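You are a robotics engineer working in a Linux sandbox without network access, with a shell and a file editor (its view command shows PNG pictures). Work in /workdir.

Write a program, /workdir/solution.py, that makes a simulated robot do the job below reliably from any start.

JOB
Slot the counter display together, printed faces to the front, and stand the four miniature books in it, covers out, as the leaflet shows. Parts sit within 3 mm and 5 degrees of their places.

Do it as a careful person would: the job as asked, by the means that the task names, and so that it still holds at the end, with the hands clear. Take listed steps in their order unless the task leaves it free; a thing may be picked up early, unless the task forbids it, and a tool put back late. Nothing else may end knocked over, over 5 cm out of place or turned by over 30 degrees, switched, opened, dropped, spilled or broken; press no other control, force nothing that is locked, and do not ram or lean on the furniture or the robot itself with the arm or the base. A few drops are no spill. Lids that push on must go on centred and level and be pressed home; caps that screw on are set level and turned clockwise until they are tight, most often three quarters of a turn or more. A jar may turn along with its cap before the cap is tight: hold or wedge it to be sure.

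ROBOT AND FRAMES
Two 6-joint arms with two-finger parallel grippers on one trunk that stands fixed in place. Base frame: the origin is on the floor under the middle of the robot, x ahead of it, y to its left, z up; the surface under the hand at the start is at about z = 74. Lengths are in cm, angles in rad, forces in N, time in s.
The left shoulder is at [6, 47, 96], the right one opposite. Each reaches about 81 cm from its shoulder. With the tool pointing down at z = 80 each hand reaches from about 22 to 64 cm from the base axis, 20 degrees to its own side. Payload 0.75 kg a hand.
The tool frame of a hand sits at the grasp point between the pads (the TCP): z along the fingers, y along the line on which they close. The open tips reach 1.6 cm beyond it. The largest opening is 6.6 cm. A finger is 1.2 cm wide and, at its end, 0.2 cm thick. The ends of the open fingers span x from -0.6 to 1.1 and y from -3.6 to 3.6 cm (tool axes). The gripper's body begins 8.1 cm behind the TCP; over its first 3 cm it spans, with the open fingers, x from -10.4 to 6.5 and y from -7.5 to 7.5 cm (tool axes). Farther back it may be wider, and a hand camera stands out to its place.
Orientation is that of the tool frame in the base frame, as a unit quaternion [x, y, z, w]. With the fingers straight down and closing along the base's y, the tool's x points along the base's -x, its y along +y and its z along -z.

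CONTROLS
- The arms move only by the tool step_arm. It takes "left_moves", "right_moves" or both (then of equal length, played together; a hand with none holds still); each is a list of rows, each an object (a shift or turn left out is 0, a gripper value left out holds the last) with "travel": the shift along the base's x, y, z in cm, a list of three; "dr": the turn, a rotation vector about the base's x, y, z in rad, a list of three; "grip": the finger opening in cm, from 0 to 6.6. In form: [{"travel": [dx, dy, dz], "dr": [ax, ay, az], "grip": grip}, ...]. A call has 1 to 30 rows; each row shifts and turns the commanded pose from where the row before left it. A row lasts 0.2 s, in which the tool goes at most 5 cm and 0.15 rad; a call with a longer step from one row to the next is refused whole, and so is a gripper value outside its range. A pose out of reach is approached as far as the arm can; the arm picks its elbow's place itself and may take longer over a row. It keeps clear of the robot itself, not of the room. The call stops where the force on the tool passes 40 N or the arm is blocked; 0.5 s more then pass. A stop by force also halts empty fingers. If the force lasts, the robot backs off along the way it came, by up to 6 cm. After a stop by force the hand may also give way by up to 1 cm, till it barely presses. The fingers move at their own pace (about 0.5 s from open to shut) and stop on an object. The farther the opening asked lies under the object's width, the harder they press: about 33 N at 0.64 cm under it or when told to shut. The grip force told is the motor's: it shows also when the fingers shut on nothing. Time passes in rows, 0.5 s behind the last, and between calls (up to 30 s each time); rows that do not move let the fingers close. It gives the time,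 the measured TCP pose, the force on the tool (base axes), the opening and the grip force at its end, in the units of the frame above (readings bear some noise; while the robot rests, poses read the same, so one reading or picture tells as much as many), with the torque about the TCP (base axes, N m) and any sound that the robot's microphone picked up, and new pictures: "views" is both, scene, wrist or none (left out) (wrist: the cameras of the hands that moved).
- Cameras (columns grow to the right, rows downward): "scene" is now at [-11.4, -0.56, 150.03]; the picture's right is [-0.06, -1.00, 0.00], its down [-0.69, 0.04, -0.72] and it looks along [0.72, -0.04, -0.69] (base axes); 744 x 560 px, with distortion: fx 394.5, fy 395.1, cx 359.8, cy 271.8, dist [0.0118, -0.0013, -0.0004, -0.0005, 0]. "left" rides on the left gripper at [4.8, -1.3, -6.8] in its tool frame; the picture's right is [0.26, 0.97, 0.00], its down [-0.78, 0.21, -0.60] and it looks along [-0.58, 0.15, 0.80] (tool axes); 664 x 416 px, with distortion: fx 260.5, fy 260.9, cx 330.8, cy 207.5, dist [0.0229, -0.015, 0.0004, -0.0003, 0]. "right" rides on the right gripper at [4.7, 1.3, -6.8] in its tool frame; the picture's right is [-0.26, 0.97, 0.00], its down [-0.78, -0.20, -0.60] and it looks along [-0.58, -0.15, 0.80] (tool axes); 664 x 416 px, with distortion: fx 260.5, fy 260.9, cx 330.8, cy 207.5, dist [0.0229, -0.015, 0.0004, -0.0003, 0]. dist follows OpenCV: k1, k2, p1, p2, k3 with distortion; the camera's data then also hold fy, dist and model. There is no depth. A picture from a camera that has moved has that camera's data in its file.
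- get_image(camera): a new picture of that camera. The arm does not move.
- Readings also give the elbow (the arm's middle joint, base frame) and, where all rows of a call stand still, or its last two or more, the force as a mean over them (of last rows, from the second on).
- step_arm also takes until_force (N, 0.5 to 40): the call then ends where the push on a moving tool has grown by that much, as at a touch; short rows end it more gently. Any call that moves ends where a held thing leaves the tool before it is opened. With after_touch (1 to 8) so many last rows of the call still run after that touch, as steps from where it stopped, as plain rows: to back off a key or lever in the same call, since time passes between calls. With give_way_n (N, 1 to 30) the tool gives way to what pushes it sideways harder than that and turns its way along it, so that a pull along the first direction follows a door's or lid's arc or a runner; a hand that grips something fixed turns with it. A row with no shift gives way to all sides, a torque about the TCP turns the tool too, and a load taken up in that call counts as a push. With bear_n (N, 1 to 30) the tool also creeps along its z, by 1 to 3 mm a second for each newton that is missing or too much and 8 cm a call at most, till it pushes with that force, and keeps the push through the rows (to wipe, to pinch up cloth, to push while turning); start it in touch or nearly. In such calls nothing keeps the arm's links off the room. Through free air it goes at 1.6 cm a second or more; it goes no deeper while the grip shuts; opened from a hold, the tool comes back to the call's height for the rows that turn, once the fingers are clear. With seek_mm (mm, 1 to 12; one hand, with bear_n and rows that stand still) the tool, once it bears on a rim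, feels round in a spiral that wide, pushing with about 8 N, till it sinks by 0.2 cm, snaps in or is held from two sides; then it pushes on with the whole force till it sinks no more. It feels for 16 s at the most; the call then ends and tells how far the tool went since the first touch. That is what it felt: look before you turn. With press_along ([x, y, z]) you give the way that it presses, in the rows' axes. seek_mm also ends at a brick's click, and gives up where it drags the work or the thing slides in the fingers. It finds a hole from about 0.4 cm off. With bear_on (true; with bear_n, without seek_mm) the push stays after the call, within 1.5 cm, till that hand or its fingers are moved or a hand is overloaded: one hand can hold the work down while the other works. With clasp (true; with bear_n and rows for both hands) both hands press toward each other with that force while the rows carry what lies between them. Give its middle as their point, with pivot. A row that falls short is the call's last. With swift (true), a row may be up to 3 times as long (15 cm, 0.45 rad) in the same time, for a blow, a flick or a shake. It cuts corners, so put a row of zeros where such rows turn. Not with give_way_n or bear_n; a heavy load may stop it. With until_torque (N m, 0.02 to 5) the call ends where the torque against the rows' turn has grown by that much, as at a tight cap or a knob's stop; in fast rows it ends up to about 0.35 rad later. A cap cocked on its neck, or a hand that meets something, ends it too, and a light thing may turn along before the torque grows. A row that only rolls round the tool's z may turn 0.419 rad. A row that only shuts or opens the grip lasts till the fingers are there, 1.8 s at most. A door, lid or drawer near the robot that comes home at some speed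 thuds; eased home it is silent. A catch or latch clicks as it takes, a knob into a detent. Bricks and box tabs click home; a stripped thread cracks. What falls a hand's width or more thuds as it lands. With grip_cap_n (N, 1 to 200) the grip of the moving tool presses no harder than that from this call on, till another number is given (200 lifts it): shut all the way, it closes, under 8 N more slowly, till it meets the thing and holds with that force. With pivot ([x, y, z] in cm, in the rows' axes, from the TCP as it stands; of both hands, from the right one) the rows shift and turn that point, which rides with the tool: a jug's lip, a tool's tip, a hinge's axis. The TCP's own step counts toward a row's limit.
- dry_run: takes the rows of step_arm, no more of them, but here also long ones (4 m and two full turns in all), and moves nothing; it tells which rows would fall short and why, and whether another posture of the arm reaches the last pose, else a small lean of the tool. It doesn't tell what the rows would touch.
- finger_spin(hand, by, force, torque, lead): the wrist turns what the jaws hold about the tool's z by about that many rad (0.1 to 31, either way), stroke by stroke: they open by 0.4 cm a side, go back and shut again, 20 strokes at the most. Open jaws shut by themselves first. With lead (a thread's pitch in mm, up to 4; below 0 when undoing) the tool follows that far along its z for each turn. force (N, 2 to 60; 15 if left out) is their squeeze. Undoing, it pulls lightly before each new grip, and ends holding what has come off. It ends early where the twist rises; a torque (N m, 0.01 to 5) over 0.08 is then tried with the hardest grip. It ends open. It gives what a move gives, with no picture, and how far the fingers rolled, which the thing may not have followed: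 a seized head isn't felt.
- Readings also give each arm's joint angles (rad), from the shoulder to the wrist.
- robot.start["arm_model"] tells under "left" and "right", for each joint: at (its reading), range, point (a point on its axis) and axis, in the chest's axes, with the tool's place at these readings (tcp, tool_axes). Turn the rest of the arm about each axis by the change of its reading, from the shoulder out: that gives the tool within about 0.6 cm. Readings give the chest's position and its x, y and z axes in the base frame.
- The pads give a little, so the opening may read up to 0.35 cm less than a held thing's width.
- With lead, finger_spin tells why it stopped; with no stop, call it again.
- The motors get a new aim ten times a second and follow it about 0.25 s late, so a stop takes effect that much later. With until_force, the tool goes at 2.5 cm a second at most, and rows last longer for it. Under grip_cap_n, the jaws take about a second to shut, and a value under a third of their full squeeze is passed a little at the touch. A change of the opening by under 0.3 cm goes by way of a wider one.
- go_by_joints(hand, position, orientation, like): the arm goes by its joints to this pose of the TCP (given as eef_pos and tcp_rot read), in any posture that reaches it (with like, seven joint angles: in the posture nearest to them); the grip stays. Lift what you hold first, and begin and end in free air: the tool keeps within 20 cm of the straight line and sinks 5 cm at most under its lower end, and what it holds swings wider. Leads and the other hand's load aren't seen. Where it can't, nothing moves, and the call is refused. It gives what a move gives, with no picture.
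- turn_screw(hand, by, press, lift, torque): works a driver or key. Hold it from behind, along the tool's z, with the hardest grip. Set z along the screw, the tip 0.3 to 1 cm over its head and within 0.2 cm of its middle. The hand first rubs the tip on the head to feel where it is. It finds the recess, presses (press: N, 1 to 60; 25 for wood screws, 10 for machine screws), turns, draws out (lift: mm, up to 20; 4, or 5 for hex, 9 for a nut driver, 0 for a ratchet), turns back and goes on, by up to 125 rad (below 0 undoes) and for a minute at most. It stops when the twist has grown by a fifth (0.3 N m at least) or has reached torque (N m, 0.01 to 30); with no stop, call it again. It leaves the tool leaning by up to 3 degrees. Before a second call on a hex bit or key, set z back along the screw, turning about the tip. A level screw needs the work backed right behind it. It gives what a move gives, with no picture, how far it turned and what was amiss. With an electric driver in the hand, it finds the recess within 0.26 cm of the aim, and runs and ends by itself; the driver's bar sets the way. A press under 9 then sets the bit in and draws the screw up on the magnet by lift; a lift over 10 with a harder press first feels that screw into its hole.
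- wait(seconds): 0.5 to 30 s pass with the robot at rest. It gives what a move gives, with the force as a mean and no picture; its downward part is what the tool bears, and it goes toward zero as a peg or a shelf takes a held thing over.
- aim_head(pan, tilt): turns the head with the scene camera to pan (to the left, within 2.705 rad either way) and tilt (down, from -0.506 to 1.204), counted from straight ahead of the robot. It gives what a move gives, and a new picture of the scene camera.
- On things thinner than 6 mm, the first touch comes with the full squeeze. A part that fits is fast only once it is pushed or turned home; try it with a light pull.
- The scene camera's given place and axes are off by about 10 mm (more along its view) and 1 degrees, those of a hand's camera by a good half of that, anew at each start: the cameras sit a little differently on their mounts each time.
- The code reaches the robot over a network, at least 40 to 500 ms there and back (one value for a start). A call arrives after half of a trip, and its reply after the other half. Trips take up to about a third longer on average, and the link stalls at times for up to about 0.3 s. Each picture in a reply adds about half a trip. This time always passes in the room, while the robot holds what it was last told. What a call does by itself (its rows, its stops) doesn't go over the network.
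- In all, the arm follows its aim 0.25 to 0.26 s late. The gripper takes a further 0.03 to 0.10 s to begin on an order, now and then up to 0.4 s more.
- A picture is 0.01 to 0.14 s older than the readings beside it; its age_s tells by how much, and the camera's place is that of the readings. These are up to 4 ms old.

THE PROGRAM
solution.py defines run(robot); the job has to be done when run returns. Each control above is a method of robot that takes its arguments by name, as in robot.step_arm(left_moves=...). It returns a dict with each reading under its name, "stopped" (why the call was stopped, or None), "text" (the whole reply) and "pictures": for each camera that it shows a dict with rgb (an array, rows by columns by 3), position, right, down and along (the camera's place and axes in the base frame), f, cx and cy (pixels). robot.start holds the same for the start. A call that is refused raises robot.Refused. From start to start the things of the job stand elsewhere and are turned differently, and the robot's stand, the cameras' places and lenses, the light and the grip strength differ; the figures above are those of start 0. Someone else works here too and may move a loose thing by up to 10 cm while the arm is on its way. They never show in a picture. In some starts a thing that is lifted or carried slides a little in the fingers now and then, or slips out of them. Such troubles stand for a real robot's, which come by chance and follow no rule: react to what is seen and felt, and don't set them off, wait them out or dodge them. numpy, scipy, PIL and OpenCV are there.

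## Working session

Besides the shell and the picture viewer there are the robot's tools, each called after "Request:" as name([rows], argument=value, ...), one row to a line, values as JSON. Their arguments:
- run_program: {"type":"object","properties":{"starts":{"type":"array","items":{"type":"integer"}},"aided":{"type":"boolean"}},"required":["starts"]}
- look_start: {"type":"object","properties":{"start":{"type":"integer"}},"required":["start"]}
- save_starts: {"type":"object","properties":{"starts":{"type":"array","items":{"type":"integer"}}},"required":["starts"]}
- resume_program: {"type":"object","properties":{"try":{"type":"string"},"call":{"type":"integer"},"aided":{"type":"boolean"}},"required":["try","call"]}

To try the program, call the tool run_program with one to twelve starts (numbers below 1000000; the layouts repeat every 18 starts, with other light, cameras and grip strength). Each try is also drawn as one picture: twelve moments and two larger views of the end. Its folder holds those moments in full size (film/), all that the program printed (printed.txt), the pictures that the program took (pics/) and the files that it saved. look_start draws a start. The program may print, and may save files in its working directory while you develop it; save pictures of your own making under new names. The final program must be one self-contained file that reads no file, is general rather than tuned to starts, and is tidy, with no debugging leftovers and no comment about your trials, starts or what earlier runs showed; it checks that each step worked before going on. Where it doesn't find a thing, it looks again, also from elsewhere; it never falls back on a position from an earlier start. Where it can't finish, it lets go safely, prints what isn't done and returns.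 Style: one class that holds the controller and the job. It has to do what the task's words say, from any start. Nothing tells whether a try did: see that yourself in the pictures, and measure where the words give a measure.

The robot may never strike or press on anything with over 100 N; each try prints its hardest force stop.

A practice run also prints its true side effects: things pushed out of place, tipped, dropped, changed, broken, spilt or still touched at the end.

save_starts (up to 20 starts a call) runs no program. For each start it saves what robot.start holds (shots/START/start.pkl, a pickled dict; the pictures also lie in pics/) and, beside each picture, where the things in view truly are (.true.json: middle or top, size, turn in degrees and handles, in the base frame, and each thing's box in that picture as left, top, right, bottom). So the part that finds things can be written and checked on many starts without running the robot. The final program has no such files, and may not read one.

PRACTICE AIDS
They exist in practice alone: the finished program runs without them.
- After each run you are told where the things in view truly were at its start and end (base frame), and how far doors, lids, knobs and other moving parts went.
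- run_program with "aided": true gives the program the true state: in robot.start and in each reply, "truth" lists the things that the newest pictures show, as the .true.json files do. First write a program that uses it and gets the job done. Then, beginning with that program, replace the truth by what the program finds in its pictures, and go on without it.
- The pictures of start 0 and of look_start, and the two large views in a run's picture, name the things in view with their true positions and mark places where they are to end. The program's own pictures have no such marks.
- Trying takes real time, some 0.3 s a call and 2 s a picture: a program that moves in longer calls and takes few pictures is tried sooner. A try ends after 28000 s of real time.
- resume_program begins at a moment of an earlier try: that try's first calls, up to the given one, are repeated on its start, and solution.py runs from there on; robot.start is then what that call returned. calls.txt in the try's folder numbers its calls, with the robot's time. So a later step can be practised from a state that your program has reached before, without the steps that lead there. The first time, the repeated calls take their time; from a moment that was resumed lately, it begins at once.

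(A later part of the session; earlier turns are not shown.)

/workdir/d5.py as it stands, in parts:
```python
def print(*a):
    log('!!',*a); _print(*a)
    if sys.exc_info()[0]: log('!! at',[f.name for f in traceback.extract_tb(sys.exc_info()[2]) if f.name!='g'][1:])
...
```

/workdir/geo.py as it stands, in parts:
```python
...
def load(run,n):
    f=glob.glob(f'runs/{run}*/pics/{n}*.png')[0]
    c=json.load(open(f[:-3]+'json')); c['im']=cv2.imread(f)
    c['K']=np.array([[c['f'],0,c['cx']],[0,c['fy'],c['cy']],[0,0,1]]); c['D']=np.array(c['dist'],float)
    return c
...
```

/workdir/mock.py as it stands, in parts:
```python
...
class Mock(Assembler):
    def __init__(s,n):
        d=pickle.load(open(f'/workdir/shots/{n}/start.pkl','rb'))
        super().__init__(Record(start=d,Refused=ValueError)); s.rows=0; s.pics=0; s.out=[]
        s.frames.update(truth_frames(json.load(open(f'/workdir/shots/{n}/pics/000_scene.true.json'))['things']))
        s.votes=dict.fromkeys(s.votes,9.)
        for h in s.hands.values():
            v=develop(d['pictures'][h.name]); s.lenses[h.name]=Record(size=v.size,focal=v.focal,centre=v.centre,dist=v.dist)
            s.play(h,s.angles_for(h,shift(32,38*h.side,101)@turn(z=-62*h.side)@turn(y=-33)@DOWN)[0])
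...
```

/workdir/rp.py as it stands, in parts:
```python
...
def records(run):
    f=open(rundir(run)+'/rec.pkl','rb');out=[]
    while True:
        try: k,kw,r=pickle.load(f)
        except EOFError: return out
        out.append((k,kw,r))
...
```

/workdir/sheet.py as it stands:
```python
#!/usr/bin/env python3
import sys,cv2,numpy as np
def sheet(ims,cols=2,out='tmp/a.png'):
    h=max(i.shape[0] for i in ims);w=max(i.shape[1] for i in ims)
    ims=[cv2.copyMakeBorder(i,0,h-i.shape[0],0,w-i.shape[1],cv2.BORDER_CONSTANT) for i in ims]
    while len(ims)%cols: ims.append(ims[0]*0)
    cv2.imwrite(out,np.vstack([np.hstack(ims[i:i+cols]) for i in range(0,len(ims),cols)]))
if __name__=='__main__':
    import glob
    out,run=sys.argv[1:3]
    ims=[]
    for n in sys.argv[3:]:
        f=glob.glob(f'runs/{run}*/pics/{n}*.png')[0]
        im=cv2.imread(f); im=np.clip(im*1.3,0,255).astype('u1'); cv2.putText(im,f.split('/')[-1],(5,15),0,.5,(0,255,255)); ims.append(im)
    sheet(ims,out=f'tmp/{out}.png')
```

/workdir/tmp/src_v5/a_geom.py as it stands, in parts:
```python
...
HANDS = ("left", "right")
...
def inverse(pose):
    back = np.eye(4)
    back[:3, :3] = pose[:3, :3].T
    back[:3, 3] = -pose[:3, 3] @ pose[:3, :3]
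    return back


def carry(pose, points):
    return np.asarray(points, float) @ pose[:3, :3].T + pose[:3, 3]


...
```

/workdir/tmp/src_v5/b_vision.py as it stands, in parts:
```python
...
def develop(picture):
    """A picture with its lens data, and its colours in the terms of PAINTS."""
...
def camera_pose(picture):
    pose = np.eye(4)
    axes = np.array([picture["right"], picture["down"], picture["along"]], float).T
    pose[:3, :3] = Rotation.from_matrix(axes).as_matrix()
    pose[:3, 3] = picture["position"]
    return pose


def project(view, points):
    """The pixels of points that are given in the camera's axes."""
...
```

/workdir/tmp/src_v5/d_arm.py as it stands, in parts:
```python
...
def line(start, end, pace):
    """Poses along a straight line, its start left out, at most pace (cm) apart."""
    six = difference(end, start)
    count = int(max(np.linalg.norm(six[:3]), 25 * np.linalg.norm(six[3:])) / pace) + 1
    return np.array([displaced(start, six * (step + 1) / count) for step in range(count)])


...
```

View /workdir/runs/026_start68/film.png

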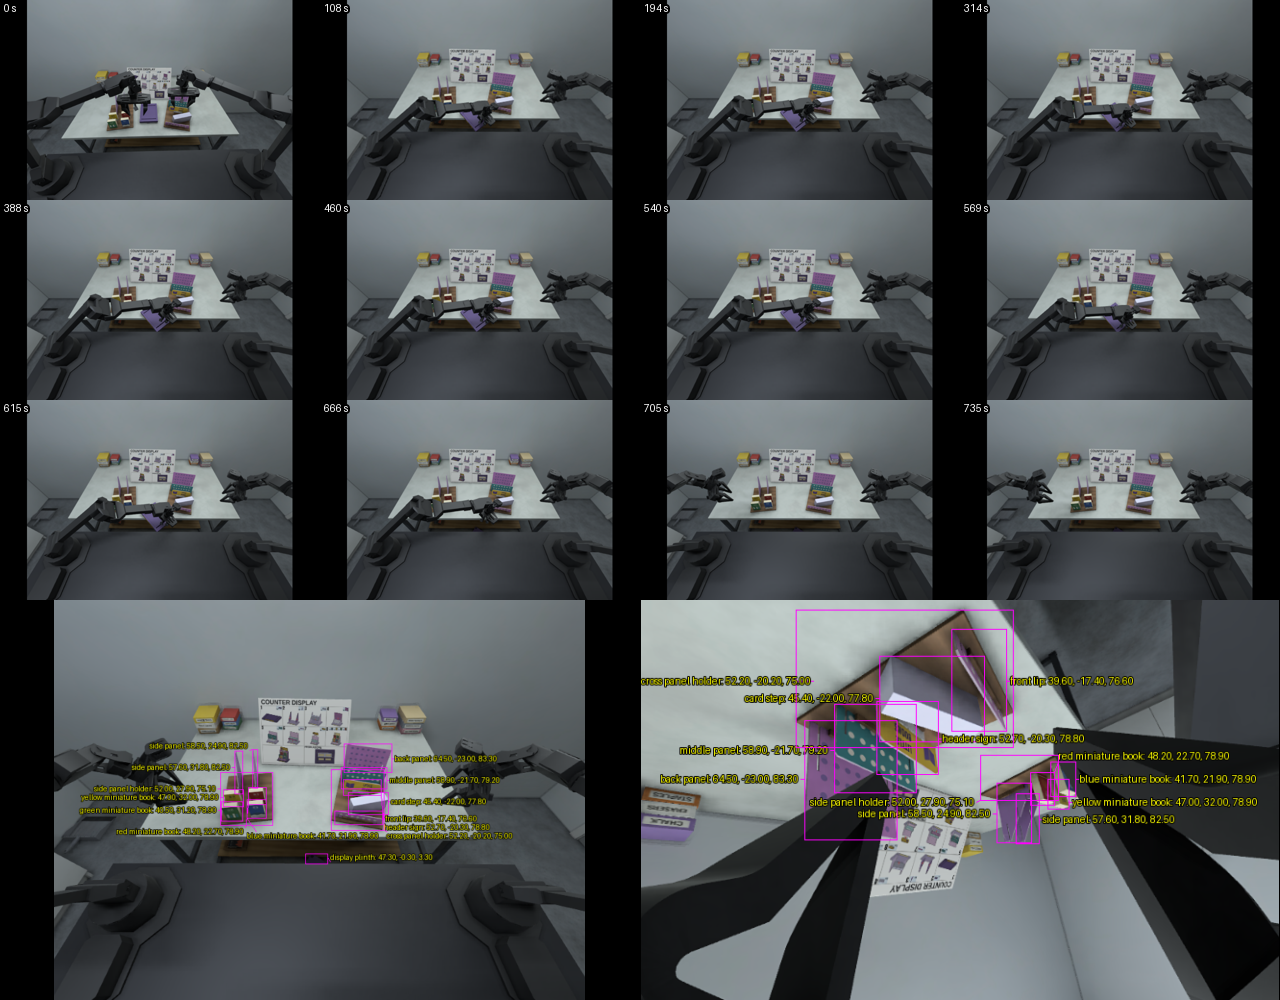

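```bash
cd /workdir && cat > t30.py <<'EOF'
from rp import *
run=sys.argv[1]; a,b=int(sys.argv[2]),int(sys.argv[3]); what=sys.argv[4]
for i,(k,kw,r) in enumerate(records(run)):
    if a<=i<=b:
        t=[t for t in r.get('truth') or [] if what in t['name']]
        h=[h for h in HANDS if h+'_moves' in kw]
        print(i,k,*( (h[0],len(kw[h[0]+'_moves']),r[h[0]+'_eef_pos'],r[h[0]+'_force'],r[h[0]+'_finger_gap'],r[h[0]+'_finger_force'],r.get('stopped'),r.get('sound') or r.get('sounds')) if h else ()),[(x['centre'],x['yaw'],x['tilt']) for x in t])
EOF
python3 t30.py 026_start68 16 56 plinth | cut -c1-250
```

```text
16 get_image [([54.1, 4.6, 75.0], -179.0, 0)]
17 step_arm left 10 [44.93, 4.31, 78.34] [-0.5, -1.0, 1.0] 2.88 0.0 None None [([54.1, 4.6, 75.0], -179.0, 0)]
18 step_arm left 9 [45.2, 4.77, 78.15] [0.0, -0.6, 1.0] 2.88 0.1 None None [([54.1, 4.6, 75.0], -179.0, 0)]
19 step_arm left 16 [45.15, 4.27, 77.39] [-1.1, 1.4, 2.8] 2.9 0.0 None None [([54.1, 4.6, 75.0], -179.0, 0)]
20 step_arm left 1 [45.16, 4.32, 77.21] [-3.9, 4.2, 3.2] 2.3 33.3 None None [([54.0, 4.6, 75.0], -179.0, 0)]
21 step_arm left 30 [27.72, -0.95, 77.24] [1.8, -2.4, -0.7] 0.0 25.9 stopped in row 30 (left hand): the held thing left the tool; the commanded pose is now the measured one None [([35.4, 1.6, 74.9], -164.0, 1)]
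22 wait [([35.4, 1.6, 74.9], -164.0, 1)]
23 step_arm left 20 [31.55, 38.01, 100.39] [1.9, -0.8, -0.1] 6.6 0.0 None None [([36.2, 1.8, 74.9], -164.0, 1)]
24 get_image [([36.2, 1.8, 74.9], -164.0, 1)]
25 get_image [([36.2, 1.8, 74.9], -164.0, 1)]
26 get_image [([36.2, 1.8, 74.9], -164.0, 1)]
27 step_arm left 19 [27.3, -0.93, 81.74] [-1.9, 4.2, 1.1] 2.88 0.0 None None [([36.2, 1.8, 74.9], -164.0, 1)]
28 get_image [([36.2, 1.8, 74.9], -164.0, 1)]
29 get_image [([36.2, 1.8, 74.9], -164.0, 1)]
30 step_arm left 11 [27.4, -0.49, 78.03] [0.3, -0.9, 1.4] 2.88 0.0 None None [([36.2, 1.8, 74.9], -164.0, 1)]
31 get_image [([36.2, 1.8, 74.9], -164.0, 1)]
32 get_image [([36.2, 1.8, 74.9], -164.0, 1)]
33 step_arm left 9 [27.47, -0.45, 77.7] [-0.8, 3.3, 0.7] 2.88 0.0 None None [([36.2, 1.8, 74.9], -164.0, 1)]
34 step_arm left 10 [27.54, -0.75, 78.01] [-1.1, 0.2, 1.2] 2.88 0.0 None None [([36.2, 1.8, 74.9], -164.0, 1)]
35 step_arm left 15 [27.6, -0.7, 76.9] [-0.6, 2.3, 1.3] 2.88 0.3 None None [([36.2, 1.8, 74.9], -164.0, 1)]
36 step_arm left 1 [27.63, -0.69, 76.89] [-1.0, 1.9, 5.4] 2.31 32.2 None None [([35.9, 1.8, 74.9], -164.0, 1)]
37 step_arm left 13 [27.59, -4.43, 76.77] [-10.2, 12.7, 4.4] 2.32 33.4 None None [([34.0, 1.3, 74.9], -140.0, 2)]
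38 step_arm left 1 [27.6, -4.5, 76.93] [-2.1, 5.5, -0.6] 2.32 32.9 None None [([34.0, 1.3, 74.9], -140.0, 1)]
39 step_arm left 1 [27.36, -4.64, 76.86] [0.8, -3.8, 0.9] 2.71 0.1 None None [([34.0, 1.0, 74.9], -142.0, 2)]
40 step_arm left 6 [27.52, -4.78, 82.15] [-0.2, -1.1, -1.7] 2.72 0.1 None None [([33.9, 1.1, 74.9], -142.0, 3)]
41 get_image [([33.9, 1.1, 74.9], -142.0, 3)]
42 get_image [([33.9, 1.1, 74.9], -142.0, 3)]
43 step_arm left 3 [26.94, -4.8, 81.98] [2.8, -6.8, -0.6] 2.9 0.0 None None [([33.9, 1.1, 74.9], -142.0, 3)]
44 get_image [([33.9, 1.1, 74.9], -142.0, 3)]
45 get_image [([33.9, 1.1, 74.9], -142.0, 3)]
46 step_arm left 11 [26.76, -4.52, 77.65] [0.1, 1.4, 1.1] 2.9 0.0 None None [([33.9, 1.1, 74.9], -142.0, 3)]
47 get_image [([33.9, 1.1, 74.9], -142.0, 3)]
48 get_image [([33.9, 1.1, 74.9], -142.0, 3)]
49 step_arm left 9 [26.94, -4.33, 77.57] [-0.4, 1.5, 1.2] 2.9 0.1 None None [([33.9, 1.1, 74.9], -142.0, 3)]
50 step_arm left 10 [26.82, -4.52, 77.76] [-1.4, 2.3, 1.3] 2.9 0.0 None None [([33.9, 1.1, 74.9], -142.0, 3)]
51 step_arm left 15 [26.95, -4.63, 76.85] [-0.1, 2.9, 2.4] 2.89 0.5 None None [([33.9, 1.1, 74.9], -142.0, 4)]
52 step_arm left 1 [27.06, -4.45, 76.73] [-2.0, 4.5, 1.5] 0.0 25.9 None None [([33.4, 0.7, 74.9], -142.0, 7)]
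53 step_arm left 1 [27.0, -4.44, 76.65] [2.6, -5.5, -1.4] 0.0 25.7 None None [([33.4, 0.7, 74.9], -142.0, 8)]
54 step_arm left 1 [26.9, -4.49, 76.66] [0.6, -0.1, -0.3] 2.71 0.1 None None [([33.8, 1.0, 74.9], -142.0, 4)]
55 step_arm left 7 [27.02, -4.54, 82.13] [0.1, -0.6, -2.6] 2.71 0.2 None None [([33.8, 1.0, 74.9], -142.0, 4)]
56 get_image [([33.8, 1.0, 74.9], -142.0, 4)]
```

```bash
cd /workdir && cat src/b_vision.py src/e_search.py; sed -n 1,40p rp.py
```

```text
# ---------------------------------------------------------------- pictures

def develop(picture):
    """A picture with its lens data, and its colours in the terms of PAINTS."""
    rgb = picture["rgb"].astype(np.float32)
    logs = np.log(rgb + 4)
    mix = np.array([[1 / 3, 1 / 3, 1 / 3], [1, -1, 0], [-0.5, -0.5, 1]], np.float32)
    colours = cv2.transform(logs, mix)
    few = cv2.blur(colours, (5, 5))[2::5, 2::5].reshape(-1, 3)
    bright = few[few[:, 0] > np.percentile(few[:, 0], 55)]
    white = np.zeros(3)
    for reach in (0.2, 0.12, 0.07, 0.05):
        grey = bright[np.hypot(*(bright - white)[:, 1:].T) < reach]
        if len(grey) > 30:
            white = np.array([np.percentile(grey[:, 0], 65), *np.median(grey[:, 1:], 0)])
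    return Record(rgb=rgb, colours=colours - white.astype(np.float32), size=np.array(rgb.shape[1::-1]),
                  focal=np.array([picture["f"], picture.get("fy", picture["f"])]),
                  centre=np.array([picture["cx"], picture["cy"]]),
                  dist=np.array(picture.get("dist", np.zeros(5)), float), maps={})


def camera_pose(picture):
    pose = np.eye(4)
    axes = np.array([picture["right"], picture["down"], picture["along"]], float).T
    pose[:3, :3] = Rotation.from_matrix(axes).as_matrix()
    pose[:3, 3] = picture["position"]
    return pose


def project(view, points):
    """The pixels of points that are given in the camera's axes."""
    flat = points[..., :2] / np.maximum(points[..., 2:], 0.05)
    x, y = flat[..., 0], flat[..., 1]
    square = np.minimum(x * x + y * y, 3.0)
    k1, k2, p1, p2 = view.dist[:4]
    bent = flat * (1 + square * (k1 + k2 * square))[..., None]
    bent[..., 0] += 2 * p1 * np.clip(x * y, -2, 2) + p2 * (square + 2 * np.minimum(x * x, 3))
    bent[..., 1] += 2 * p2 * np.clip(x * y, -2, 2) + p1 * (square + 2 * np.minimum(y * y, 3))
    return bent * view.focal + view.centre


def within(view, pixels, margin):
    return np.all((pixels > margin) & (pixels < view.size - 1 - margin), axis=-1)


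def lookup(image, pixels):
    pixels = pixels.astype(np.float32)
    return cv2.remap(image, pixels[..., 0], pixels[..., 1], cv2.INTER_LINEAR, borderMode=cv2.BORDER_REPLICATE)


def hull_mask(view, hulls):
    """Where convex things, given by their corners in the camera's axes, show."""
    mask = np.zeros(view.size[::-1], np.uint8)
    steps = np.linspace(0, 1, 9)[:, None, None, None]
    for hull in hulls:
        if hull[:, 2].min() < 1:
            hull = (hull[:, None] * steps + hull[None] * (1 - steps)).reshape(-1, 3)
        hull = hull[hull[:, 2] > 0.4]
        if len(hull) > 2:
            outline = cv2.convexHull(np.round(project(view, hull)).astype(np.int32))
            cv2.fillConvexPoly(mask, outline, 1)
    return mask


def cast(bodies, camera, rays):
    """The depth and the expected colour of what rays (x, y, 1) meet first.

    bodies are pairs of a shape and its pose in the camera's axes."""
    up = camera[2, :3]
    slope = rays @ up
    depth = np.where(slope < -1e-3, (TABLE_Z - camera[2, 3]) / np.minimum(slope, -1e-3), 1e4)
    spot = camera[:2, 3] + depth[:, None] * (rays @ camera[:2, :3].T)
    on_table = (spot[:, 0] > 24) & (spot[:, 0] < 90) & (np.abs(spot[:, 1]) < 70)
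    colour = np.where(on_table[:, None], PAINTS["table"], PAINTS["room"])
    for shape, pose in bodies:
        quads, normals = carry(pose, shape.quads), shape.normals @ pose[:3, :3].T
        offsets = np.einsum("fi,fi->f", quads[:, 0], normals)
        facing = np.flatnonzero((offsets < 0) & (quads[..., 2].max(1) > 0))
        chosen = np.arange(len(rays))
        if len(facing) and quads[..., 2].min() > 0.1:
            flat = (quads[..., :2] / quads[..., 2:]).reshape(-1, 2)
            chosen = np.flatnonzero(np.all((rays[:, :2] >= flat.min(0)) & (rays[:, :2] <= flat.max(0)), 1))
        if not len(facing) or not len(chosen):
            continue
        quads = quads[facing]
        walls = np.cross(np.roll(quads, -1, 1), quads).transpose(1, 2, 0)
        ray, face = np.nonzero((rays[chosen] @ walls).min(0) >= 0)
        ray, face = chosen[ray], facing[face]
        far = offsets[face] / np.minimum(np.einsum("ni,ni->n", rays[ray], normals[face]), -1e-9)
        order = np.argsort(-far)
        order = order[far[order] < depth[ray[order]]]
        ray, face = ray[order], face[order]
        depth[ray] = far[order]
        colour[ray] = shape.paints[face]
        colour[ray, 0] -= SHADE * (1 - np.maximum(normals[face] @ up, -0.3))
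    return depth, colour


def image_normals(view, points, ways):
    """The normals of edges in the picture, and their pixels for each cm."""
    run = (ways[:, :2] - points[:, :2] / points[:, 2:] * ways[:, 2:]) / points[:, 2:] * view.focal[0]
    pace = np.linalg.norm(run, axis=1) + 1e-6
    return np.c_[run[:, 1], -run[:, 0]] / pace[:, None], pace


def visible_edges(view, camera, bodies, wanted, pitch):
    """Points on the edges of the wanted bodies that the camera should see.

    They lie about pitch pixels apart and come with the colours that are to be
    expected before and behind the edge."""
    found = []
    for number, name in enumerate(wanted):
        shape, pose = bodies[name]
        points = carry(pose, shape.points)
        normal, pace = image_normals(view, points, shape.ways @ pose[:3, :3].T)
        stride = 2 ** np.clip(np.round(np.log2(pitch / (pace * SPACING))), 0, np.where(shape.printed, 2, 6))
        legible = points @ pose[:3, 1] / (points ** 2).sum(1) * view.focal[0] > 2.5 * view.aside
        keep = ((shape.order % stride == 0) & (legible | ~shape.printed) & (points[:, 2] > 2)
                & within(view, project(view, points), 3))
        found.append([column[keep] for column in (np.full(len(keep), name), shape.line + 1000 * number,
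                                                  points, normal, shape.printed)])
    name, line, points, normal, printed = columns = [np.concatenate(column) for column in zip(*found)]
    if len(name):
        keep = lookup(view.hidden, project(view, points)[:, None])[:, 0] == 0
        keep &= cast(bodies.values(), camera, points / points[:, 2:])[0] > points[:, 2] - 0.03
        name, line, points, normal, printed = (column[keep] for column in columns)
    rays, beside = points / points[:, 2:], np.c_[normal, np.zeros(len(name))] * view.aside / view.focal[0]
    before, behind = np.split(cast(bodies.values(), camera, np.vstack([rays - beside, rays + beside]))[1], 2)
    for owner in np.unique(name[printed]):
        dots = printed & (name == owner)
        behind[dots], before[dots] = (tone(paint, 0) for paint in bodies[owner][0].dot_paints)
    keep = np.linalg.norm((behind - before) * [LIGHT, 1, 1], axis=1) > 0.08
    return Record(name=name[keep], line=line[keep], points=points[keep], normal=normal[keep],
                  before=before[keep], behind=behind[keep])


def edge_scores(view, edges, pixels):
    """How well the picture shows each expected edge at pixels along its normal."""
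    weights = np.array([LIGHT, 1, 1], np.float32)
    along_edge = edges.normal[:, None, ::-1] * [1.0, -1.0]
    line = sum(lookup(view.colours, pixels + step * along_edge) for step in (-1, 0, 1)) / 3 * weights
    line = cv2.blur(line, (3, 1))
    before, behind = line[:, :-8], line[:, 8:]
    want_before, want_behind = ((side * weights).astype(np.float32)[:, None] for side in (edges.before, edges.behind))
    want, rise = want_behind - want_before, behind - before
    size = np.linalg.norm(want, axis=2)
    along = np.maximum((rise * want).sum(2) / size, 0)
    agree = along / (np.linalg.norm(rise, axis=2) + 0.01)
    off = np.array([before - want_before, behind - want_behind])
    off[..., 0] -= np.clip(off[..., 0].mean(0), -1.3 * LIGHT, 0)
    misfit = (off ** 2).sum((0, 3)) / (0.1 + 0.25 * size) ** 2
    score = np.tanh(along / (0.05 + 0.3 * size)) * agree ** 2 / (1 + (misfit / 3) ** 2)
    return score * (lookup(view.hidden, pixels[:, 4:-4]) == 0)


def finger_edges(view, tool, hand):
    """Points on the outline of the camera's own fingers, with outward normals."""
    points, ways, inner, line = finger_shape(view.gap)
    points = carry(tool, points)
    normal, _ = image_normals(view, points, ways @ tool[:3, :3].T)
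    outward = project(view, points) - project(view, carry(tool, inner))
    normal *= np.sign((outward * normal).sum(1))[:, None]
    return Record(name=np.full(len(points), hand), line=line, points=points, normal=normal)


def finger_scores(view, edges, pixels):
    """How well a black finger ends at pixels along each normal."""
    line = cv2.blur(lookup(view.colours, pixels), (3, 1))
    before, behind = line[:, :-8], line[:, 8:]
    black = (before[..., 0] < -0.9) & (np.linalg.norm(before[..., 1:], axis=2) < 0.3)
    return black * np.tanh(np.maximum(behind[..., 0] - np.maximum(before[..., 0], -1.7), 0) / 0.6)


def edge_peaks(view, pixels, steps, score):
    """The places where the colour changes most steeply, with their scores."""
    raw = cv2.blur(lookup(view.rgb, pixels), (3, 1))
    steep = np.linalg.norm(raw[:, 5:-3] - raw[:, 3:-5], axis=2)
    left, middle, right = steep[:, :-2], steep[:, 1:-1], steep[:, 2:]
    fine = 0.5 * (left - right) / np.minimum(left - 2 * middle + right, -1e-3)
    places = steps[1:-1] + (steps[1] - steps[0]) * np.clip(fine, -0.5, 0.5)
    worth = score[:, 1:-1] * (middle > left) * (middle >= right) * middle / (middle + 2)
    best = np.argsort(-worth, axis=1)[:, :4]
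    return np.take_along_axis(places, best, 1), np.take_along_axis(worth, best, 1)


def edge_pull(view, camera, points, normal):
    """Pixels along the normal for each cm that points move along the base's axes."""
    sideways = normal * view.focal / points[:, 2:]
    inward = -(sideways * points[:, :2]).sum(1) / points[:, 2]
    return np.c_[sideways, inward] @ camera[:3, :3].T


# ---------------------------------------------------------------- searching

def likeness(colours, want):
    """From 0 to 1, how well colours go with an expected one."""
    slack = 0.035 + 0.22 * np.hypot(want[1], want[2])
    return np.exp(-0.5 * (((colours - want) / [0.5, slack, slack]) ** 2).sum(-1))


def paint_map(view, paint, up):
    """For each pixel, what speaks for or against a face with this paint."""
    if (paint, up) not in view.maps:
        alike = likeness(view.colours, np.array(paint) - [SHADE * (1 - up), 0, 0])
        bare = np.exp(-0.5 * (view.colours[..., 1:] ** 2).sum(2) / 0.035 ** 2)
        worth = 0.35 if paint == PAINTS["pages"] else 1.0
        score = worth * np.minimum(1.5 * alike, 1) - (1 - alike) * (0.2 + 0.8 * bare)
        view.maps[paint, up] = np.pad(np.where(view.hidden, 0, score), 1).astype(np.float32)
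    return view.maps[paint, up]


def skin(pieces, count):
    """Points spread over shapes at their poses, with their normals and paints."""
    quads = np.vstack([carry(pose, shape.quads) for shape, pose in pieces])
    normals = np.vstack([shape.normals @ pose[:3, :3].T for shape, pose in pieces])
    paints = np.vstack([shape.paints for shape, _ in pieces])
    areas = np.concatenate([shape.areas for shape, _ in pieces])
    face = np.searchsorted(np.cumsum(areas), (np.arange(count) + 0.5) / count * areas.sum())
    u, v = (np.outer([0.7549, 0.5698], np.arange(count)) % 1)[..., None]
    a, b, c, d = quads[face].transpose(1, 0, 2)
    return (a + u * (b - a)) * (1 - v) + (d + u * (c - d)) * v, normals[face], paints[face]


def colour_match(view, camera, surface, stance, spots):
    """How well a picture shows a surface's colours, in this stance, at each of the spots."""
    points, normals, paints = surface
    normals, back = normals @ stance[:3, :3].T, inverse(camera)
    kinds, kind = np.unique(np.c_[paints, normals[:, 2] > 0.6], axis=0, return_inverse=True)
    total = np.zeros(len(spots))
    for number, (*paint, up) in enumerate(kinds):
        chosen = (kind.ravel() == number) & (normals[:, 2] > -0.6)
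        seen = (carry(back, spots)[:, None] + carry(stance, points[chosen]) @ camera[:3, :3]).astype(np.float32)
        weight = -np.einsum("spi,pi->sp", seen, normals[chosen] @ camera[:3, :3]) / np.linalg.norm(seen, axis=2)
        pixels = seen[..., :2] / np.maximum(seen[..., 2:], 0.1) * view.focal + view.centre + 1.5
        column, row = np.clip(pixels, 0, view.size + 1).astype(int).transpose(2, 0, 1)
        total += (paint_map(view, tuple(paint), up)[row, column] * np.maximum(weight, 0)).sum(1)
    return 4 * total / len(points)


def search(frames, views, pieces, stances, xs, ys, height):
    """The best few places for a group of shapes, as matches and poses.

    Each of the stances is tried all over the ranges of x and y, raised by what
    the function height gives for the ground there."""
    surface = skin(pieces, 240 * min(len(pieces), 2))
    shape = pieces[0][0]
    pitch = min(1.2, np.sort(shape.high - shape.low)[1] / 8)

    def matches(spots, stances):
        spots[:, 2] = height(spots)
        return np.array([sum(colour_match(view, placed(frames, view.camera), surface, stance, spots) for view in views)
                         for stance in stances]) / len(views)

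    spots = corners(np.arange(*xs, 3 * pitch), np.arange(*ys, 3 * pitch), [0])
    spots = spots[np.argsort(-matches(spots, stances[::max(1, len(stances) // 4)]).max(0))[:16]]
    spots = (spots[:, None] + corners([-pitch, 0, pitch], [-pitch, 0, pitch], [0])).reshape(-1, 3)
    match = matches(spots, stances)
    best = []
    for stance, spot in zip(*np.unravel_index(np.argsort(-match, axis=None)[:400], match.shape)):
        pose = shift(*spots[spot]) @ stances[stance]
        box = carry(pose, corners(*zip(shape.low, shape.high)))
        if len(best) < 4 and all(np.linalg.norm(box[:, None] - other, axis=2).min(1).max() > 2 * pitch for *_, other in best):
            best.append((match[stance, spot], pose, box))
    return [entry[:2] for entry in best]


def facing_vote(frames, view, name):
    """Above zero where a thing's marks show it as it is, below where it is half a turn off."""
    camera = placed(frames, view.camera)
    bodies = {key: (part.shape, inverse(camera) @ placed(frames, key)) for key, part in frames.items() if part.shape}
    spots, normal, *paints = frames[name].shape.marks
    vote = 0.0
    for sign, pose in ((1, bodies[name][1]), (-1, bodies[name][1] @ turn(z=180))):
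        points = carry(pose, spots)
        pixels = project(view, points)
        open_by = -(pose[:3, :3] @ normal) @ points.T / (points ** 2).sum(1) * view.focal[0]
        shown = (within(view, pixels, 3) & (points[:, 2] > 2) & (open_by > 1.2)
                 & (lookup(view.hidden, pixels[:, None])[:, 0] == 0))
        if shown.any():
            points, pixels = points[shown], pixels[shown]
            clear = cast(bodies.values(), camera, points / points[:, 2:])[0] > points[:, 2] - 0.1
            colours = lookup(view.colours, pixels[:, None])[:, 0]
            first, second = (np.linalg.norm((colours - tone(paint, 0)) * [LIGHT, 1, 1], axis=1) for paint in paints)
            leaning = (second - first) / (first + second)
            vote += sign * (leaning * clear * np.minimum(open_by[shown] / 3, 2)).sum() / len(spots)
    return vote
"""offline tools: replay of recorded replies, and viewing of saved fits"""
import glob,os,sys,pickle,json,time
os.makedirs('/workdir/tmp/rp',exist_ok=True); sys.path.insert(0,'/workdir'); os.chdir('/workdir/tmp/rp')
exec(''.join(open(f).read() for f in sorted(glob.glob('/workdir/src/[a-y]_*.py')))+'\n'+open('/workdir/harness.py').read())
from sheet import sheet as _sheet
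SH=make_shapes()
def sheet(ims,cols=2): _sheet(ims,cols,'/workdir/tmp/a.png')
def rundir(run): return glob.glob('/workdir/runs/%s'%(run if 'start' in run else run+'_*'))[0]
def records(run):
    f=open(rundir(run)+'/rec.pkl','rb');out=[]
    while True:
        try: k,kw,r=pickle.load(f)
        except EOFError: return out
        out.append((k,kw,r))
def unpack(r):
    return dict(r,pictures={c:dict(p,rgb=cv2.imdecode(p['rgb'],1)) for c,p in r['pictures'].items()})
class Replay:
    Refused=type('Refused',(Exception,),{})
    def __init__(s,run): s.rec=records(run); s.start=unpack(s.rec[0][2]); s.i=0
    def __getattr__(s,k):
        def g(**kw):
            s.i+=1
            if s.i>=len(s.rec) or s.rec[s.i][0]!=k: raise EOFError('replay ends at %d %s'%(s.i,k))
            return unpack(s.rec[s.i][2])
        return g
def full(fr): return {k:frame(p.pose.copy(),p.parent,SH[k] if p.shape else None) for k,p in fr.items()}
def load_fit(run,n):
    d=pickle.load(open((rundir(run) if run else '.')+'/fit_%03d.pkl'%n,'rb'));V=[]
    for v in d['views']:
        w=develop(dict(rgb=cv2.imdecode(v['png'],1),f=1,cx=0,cy=0)); w.__dict__.update(v); w.hidden=cv2.imdecode(v['hid'],0); V.append(w)
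    return Record(views=V,before=full(d['before']),after=full(d['after']),names=d['names'],truth=d['truth'],args=d['args'])
def overlay(view,frames,zoom=1.5,box=None,wanted=None,dots=True):
    im=np.clip(view.rgb[...,::-1]*1.3,0,255).astype('u1')
    im[view.hidden>0]=im[view.hidden>0]*0.7+np.array([50,0,0])
    s=measure(frames,view,wanted or [n for n in frames if frames[n].shape],{},np.zeros((0,0)),5)
    if box=='auto' and s:
        px=project(view,s.edges.points); box=(*np.maximum(px.min(0)-15,0).astype(int),*np.minimum(px.max(0)+15,view.size).astype(int))
    x0,y0,x1,y1=box if box not in(None,'auto') else (0,0,*view.size)
    if zoom>20: zoom=zoom/max(x1-x0,1.3*(y1-y0))
    im=cv2.resize(im[y0:y1,x0:x1],None,fx=zoom,fy=zoom,interpolation=cv2.INTER_CUBIC)
```

```bash
cd /workdir && cat > t31.py <<'EOF'
from rp import *
tiles=[]
for n in range(18):
    d=pickle.load(open(f'/workdir/shots/{n}/start.pkl','rb')); p=d['pictures']['scene']; v=develop(p); C=camera_pose(p)
    xs=np.arange(70,12,-.25); ys=np.arange(75,-75,-.25)
    P=np.array([(x,y,74) for x in xs for y in ys]); px=project(v,carry(inverse(C),P)).reshape(len(xs),len(ys),2).astype('f4')
    im=cv2.remap(p['rgb'],px[...,0],px[...,1],cv2.INTER_LINEAR)
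    for x in (20,30,36,40): cv2.line(im,(0,int((70-x)*4)),(20,int((70-x)*4)),(255,0,0) if x!=36 else (0,255,0),1); cv2.line(im,(290,int((70-x)*4)),(310,int((70-x)*4)),(255,0,0) if x!=36 else (0,255,0),1)
    cv2.putText(im,str(n),(5,20),0,.7,(255,255,0),2); tiles.append(im)
im=np.vstack([np.hstack(tiles[i:i+3]) for i in range(0,18,3)]); cv2.imwrite('tmp/a.png',im[...,::-1])
EOF
python3 t31.py
```

```text
(no output)
```

View /workdir/tmp/a.png

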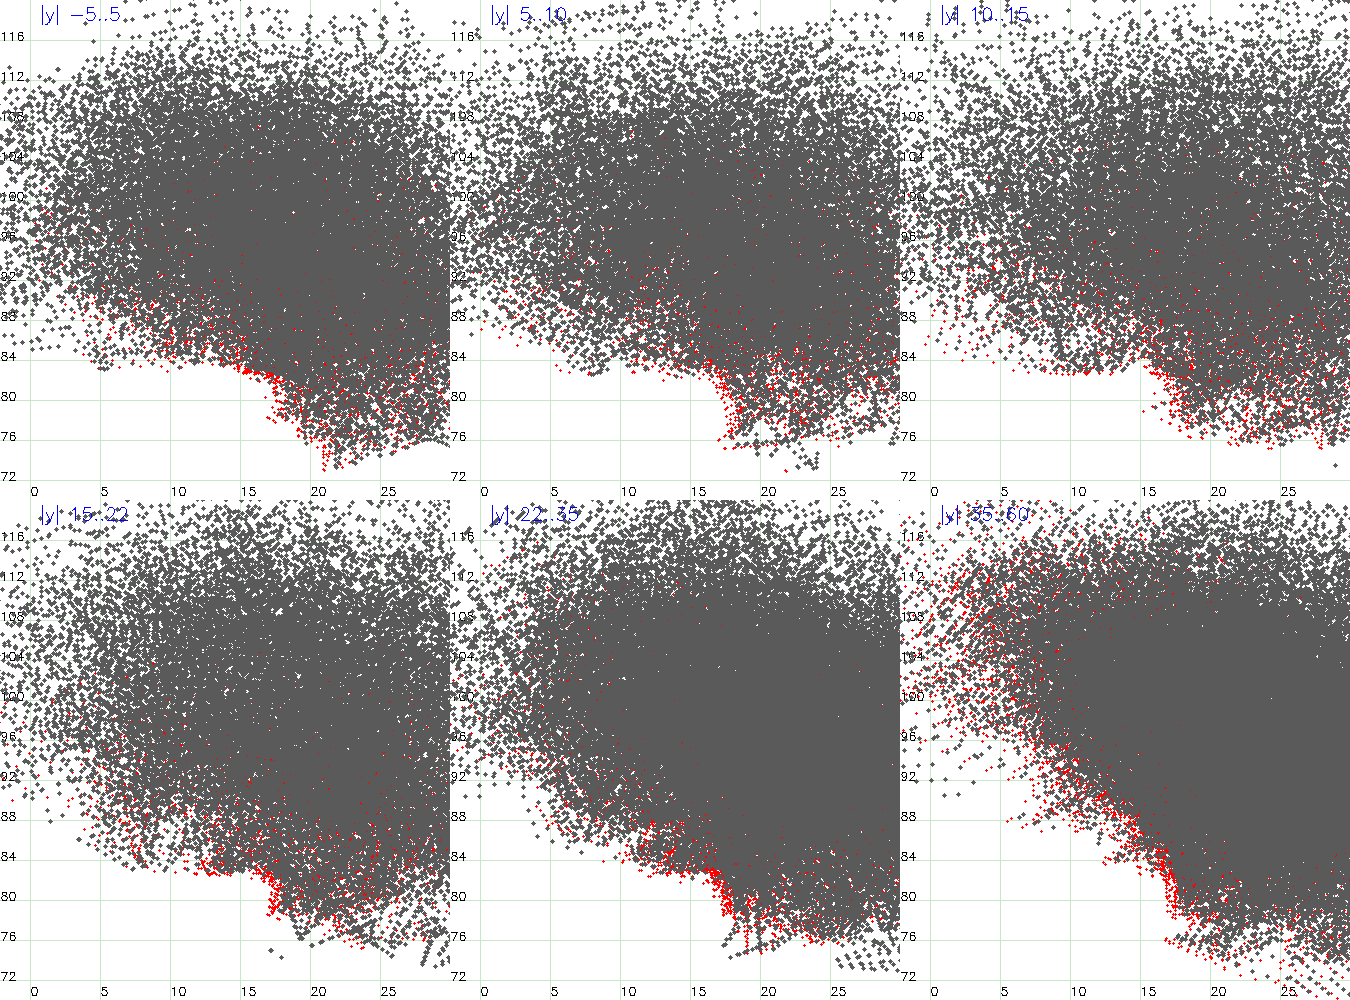

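```bash
cd /workdir && sed -i "s#'tmp/a.png'#'/workdir/tmp/a.png'#" t31.py && python3 t31.py; ls -la tmp/a.png
```

```text
-rw-r--r-- 1 agent agent 2990352 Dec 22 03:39 tmp/a.png
```

View /workdir/tmp/a.png

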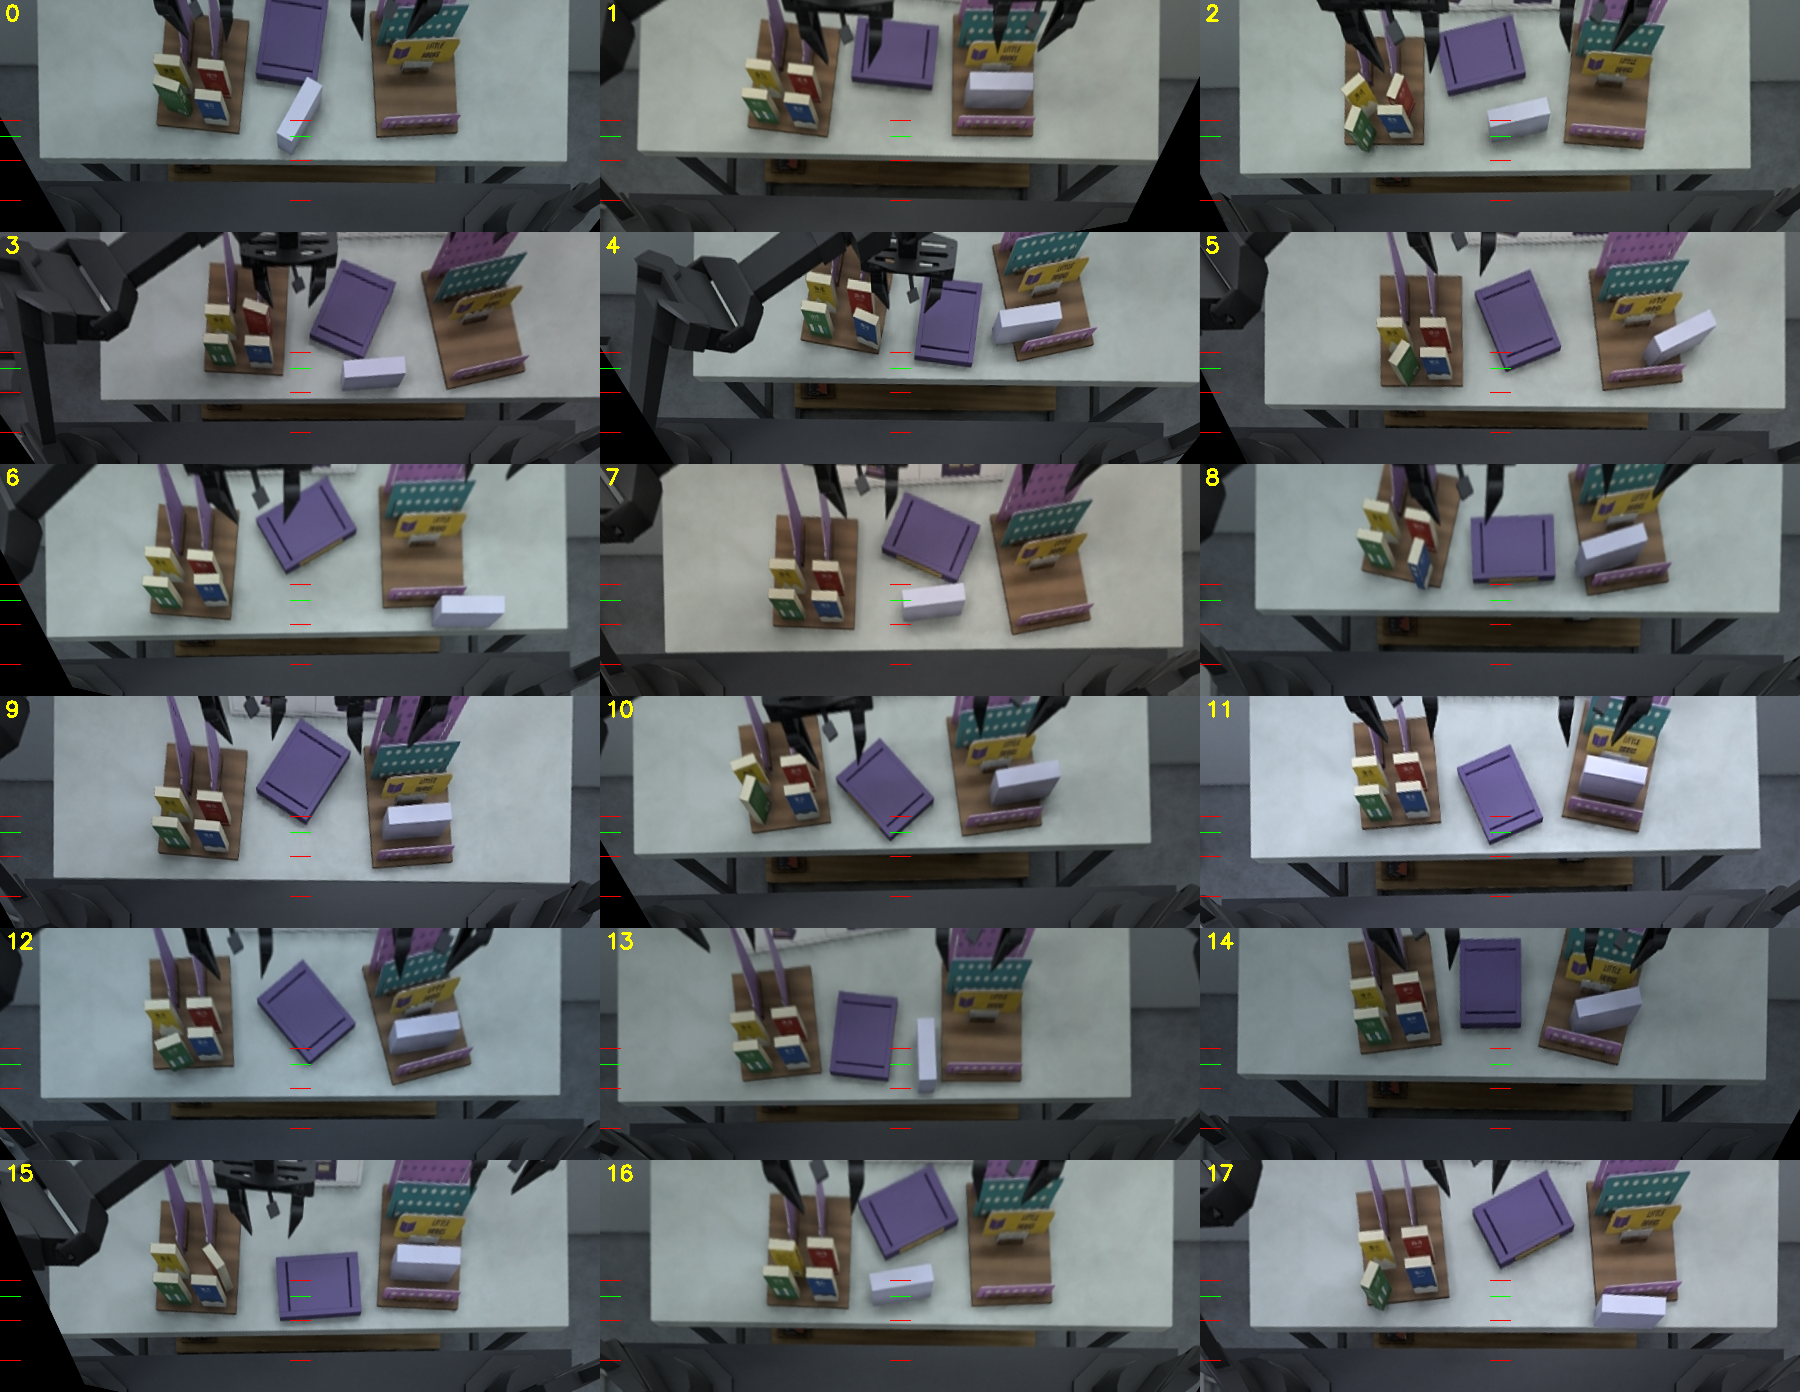

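```bash
cd /workdir && cat slips.py; ls runs | sed 's/_start.*//' | uniq -c | tail -16 | tr '\n' ';'; echo; grep -l "left the tool" runs/*/log.txt runs/*/printed.txt 2>/dev/null | sed 's#/[^/]*$##' | sort -u; python3 t30.py 026_start79 238 262 lip | cut -c1-260; W=200 ./lg2 026_start79 | awk '/TAKE lip/,/DRAG/' | head -30 | cut -c1-200
```

```text
import re,sys,glob
import numpy as np
for d in sorted(glob.glob('/workdir/runs/%s_*'%sys.argv[1])):
    held=None; out=[]
    for l in open(d+'/log.txt'):
        m=re.search(r'TAKE ([a-z ]+) cost',l)
        if m: name=m[1]
        if re.search(r'gap \w+ 0.0 ->',l) and 'name' in dir(): held=name
        elif re.search(r' gap ',l): held=None
        m=re.search(r'fit#(\d+) \S+ ([a-z ]+) \d+/(\S+).*moved \[([^]]*)\]',l)
        if m and held==m[2]:
            v=np.array(m[4].split(),float)
            if np.abs(v[:3]).max()>.6 or np.abs(v[3:]).max()>3.5: out.append('#%s %s %s'%(m[1],m[2],v.round(1)))
    print(d[-11:],*out,sep='\n   ')
      2 011;      2 012;      2 013;      1 014;      2 015;      1 016;      2 017;      2 018;      3 019;      2 020;      4 021;      1 022;      8 023;     12 024;      1 025;     12 026;
runs/023_start39
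runs/026_start68
runs/026_start69
runs/026_start79
238 get_image [([29.5, -38.8, 76.6], -80.0, 0)]
239 step_arm right 12 [36.08, -5.44, 90.72] [-0.3, 0.4, 0.5] 0.18 32.8 None None [([29.5, -38.8, 76.6], -80.0, 0)]
240 get_image [([29.5, -38.8, 76.6], -80.0, 0)]
241 get_image [([29.5, -38.8, 76.6], -80.0, 0)]
242 step_arm right 10 [36.05, -5.43, 89.21] [-0.4, 0.1, 1.9] 0.18 32.9 None None [([29.5, -38.8, 76.6], -80.0, 0)]
243 get_image [([29.5, -38.8, 76.6], -80.0, 0)]
244 get_image [([29.5, -38.8, 76.6], -80.0, 0)]
245 step_arm right 9 [36.07, -5.52, 88.08] [0.6, 0.7, 1.7] 0.18 33.0 None None [([29.5, -38.8, 76.6], -80.0, 0)]
246 get_image [([29.5, -38.8, 76.6], -80.0, 0)]
247 get_image [([29.5, -38.8, 76.6], -80.0, 0)]
248 step_arm right 9 [36.04, -5.61, 86.77] [1.0, 0.2, 1.1] 0.18 32.6 None None [([29.5, -38.8, 76.6], -80.0, 0)]
249 get_image [([29.5, -38.8, 76.6], -80.0, 0)]
250 get_image [([29.5, -38.8, 76.6], -80.0, 0)]
251 step_arm right 1 [35.99, -5.68, 86.72] [-0.3, -0.6, -1.9] 0.18 33.3 None None [([29.5, -38.8, 76.6], -80.0, 0)]
252 step_arm right 1 [36.0, -5.67, 86.73] [-0.4, 0.6, 0.0] 1.19 0.1 None None [([29.5, -38.8, 76.6], -80.0, 0)]
253 step_arm right 6 [35.61, -6.03, 91.85] [-0.1, 0.1, -1.4] 1.19 0.2 None None [([29.5, -38.8, 76.6], -80.0, 0)]
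254 get_image [([29.5, -38.8, 76.6], -80.0, 0)]
255 get_image [([29.5, -38.8, 76.6], -80.0, 0)]
256 get_image [([29.5, -38.8, 76.6], -80.0, 0)]
257 get_image [([29.5, -38.8, 76.6], -80.0, 0)]
258 step_arm left 4 [24.41, 8.95, 91.75] [1.6, -2.4, -1.2] 6.59 0.2 None None [([29.5, -38.8, 76.6], -80.0, 0)]
259 step_arm right 30 [35.86, -26.0, 91.19] [3.0, 1.7, -0.9] 2.17 0.0 None None [([29.5, -38.8, 76.6], -80.0, 0)]
260 step_arm right 20 [29.51, -38.74, 83.63] [2.1, 1.2, -0.3] 2.17 0.0 None None [([29.5, -38.8, 76.6], -80.0, 0)]
261 get_image [([29.5, -38.8, 76.6], -80.0, 0)]
262 get_image [([29.5, -38.8, 76.6], -80.0, 0)]
[258 467s] TAKE lip cost 2.1 tilt 0
[260 478s] reckon right [6. 0 -3. 0 6. .]
[262 478s] fit#61 right+scene lip 152/0.97 moved [.05 .14 0 .16 -.01 -.] err [.26 -.03 -.02] .2 .7s
[263 482s] stroke r miss [-.04 .01 -.11] rot [0 .3 .4]
[265 482s] fit#62 right+scene lip 139/0.93 moved [-.03 -.01 0 .22 .01 -.24] err [.24 0 -.01] -.1 .9s
[266 487s] THRUST r miss [-.04 -.02 .01] rot [-.2 -.2 -.]
[267 488s] gap right .0 -> .19
!! Trouble: the right arm was stopped: stopped in row 13 (right hand): the held thing left the tool; the commanded pose is now the measured one
!! at ['assemble', 'fit_in', 'fit_in', 'fetch', 'travel', 'play', 'send']
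[269 496s] RECOVER
[272 500s] gap right 1.2 -> 1.19
[274 505s] reckon left [. 0 7. 0 -12. 1.]
[275 510s] reckon right [9. 0 . -4. 0 7.]
[278 510s] fit#63 scene+left+right cross holder 335/0.63 lip 264/0.03 moved [.14 -.19 0 0 0 .12] err [.1 .04 -.01] .3 2.7s
[278 510s] fit#64 scene+left+right lip 125/0.21 moved [. 0 . 0 . .] err [26.77 26.9 .9] 173.6 2.7s
[278 510s] cross holder [42.4 -36.56 73.99] -80 err [.1 .04 -.01] .3 
[278 510s] lip [62.87 -8.2 74.] 97 err [26.77 26.9 .9] 173.6 
[278 510s] header [42.91 -36.43 74.82] -80 err [.11 .07 .02] .4 
[278 510s] middle [36.06 -5.68 76.] -138 err [.05 .02 -.] .3 
[278 510s] back [39.2 -9.12 75.99] -138 err [.06 .12 -.01] .3 
[278 510s] side holder [41.43 19.45 73.99] -93 err [-.07 .14 -.01] .2 
[278 510s] left side [42.12 -1.22 74.63] -48 err [.02 .11 .03] .3 
[278 510s] right side [31.02 -11.3 74.58] -48 err [.02 .1 -.02] .3 
[278 510s] plinth [36.6 -6.28 74.] -138 err [. .02 .] .3 vote 2.86
[278 510s] step [37.61 -7.38 75.94] -138 err [.01 .02 -.06] -179.7 
[278 510s] red [36.71 15.01 74.8] -93 err [.01 .11 .] -.1 vote .21
[278 510s] green [30.7 24.76 74.8] -93 err [. .16 -.] .0 vote .04
[278 510s] yellow [37.18 24.41 74.8] -93 err [-.01 .21 .] .0 vote 1.17
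[278 510s] blue [30.22 15.35 74.81] -93 err [.02 .16 .01] .1 vote 1.01
[279 522s] reckon left [. 0 . 0 . -2.]
```

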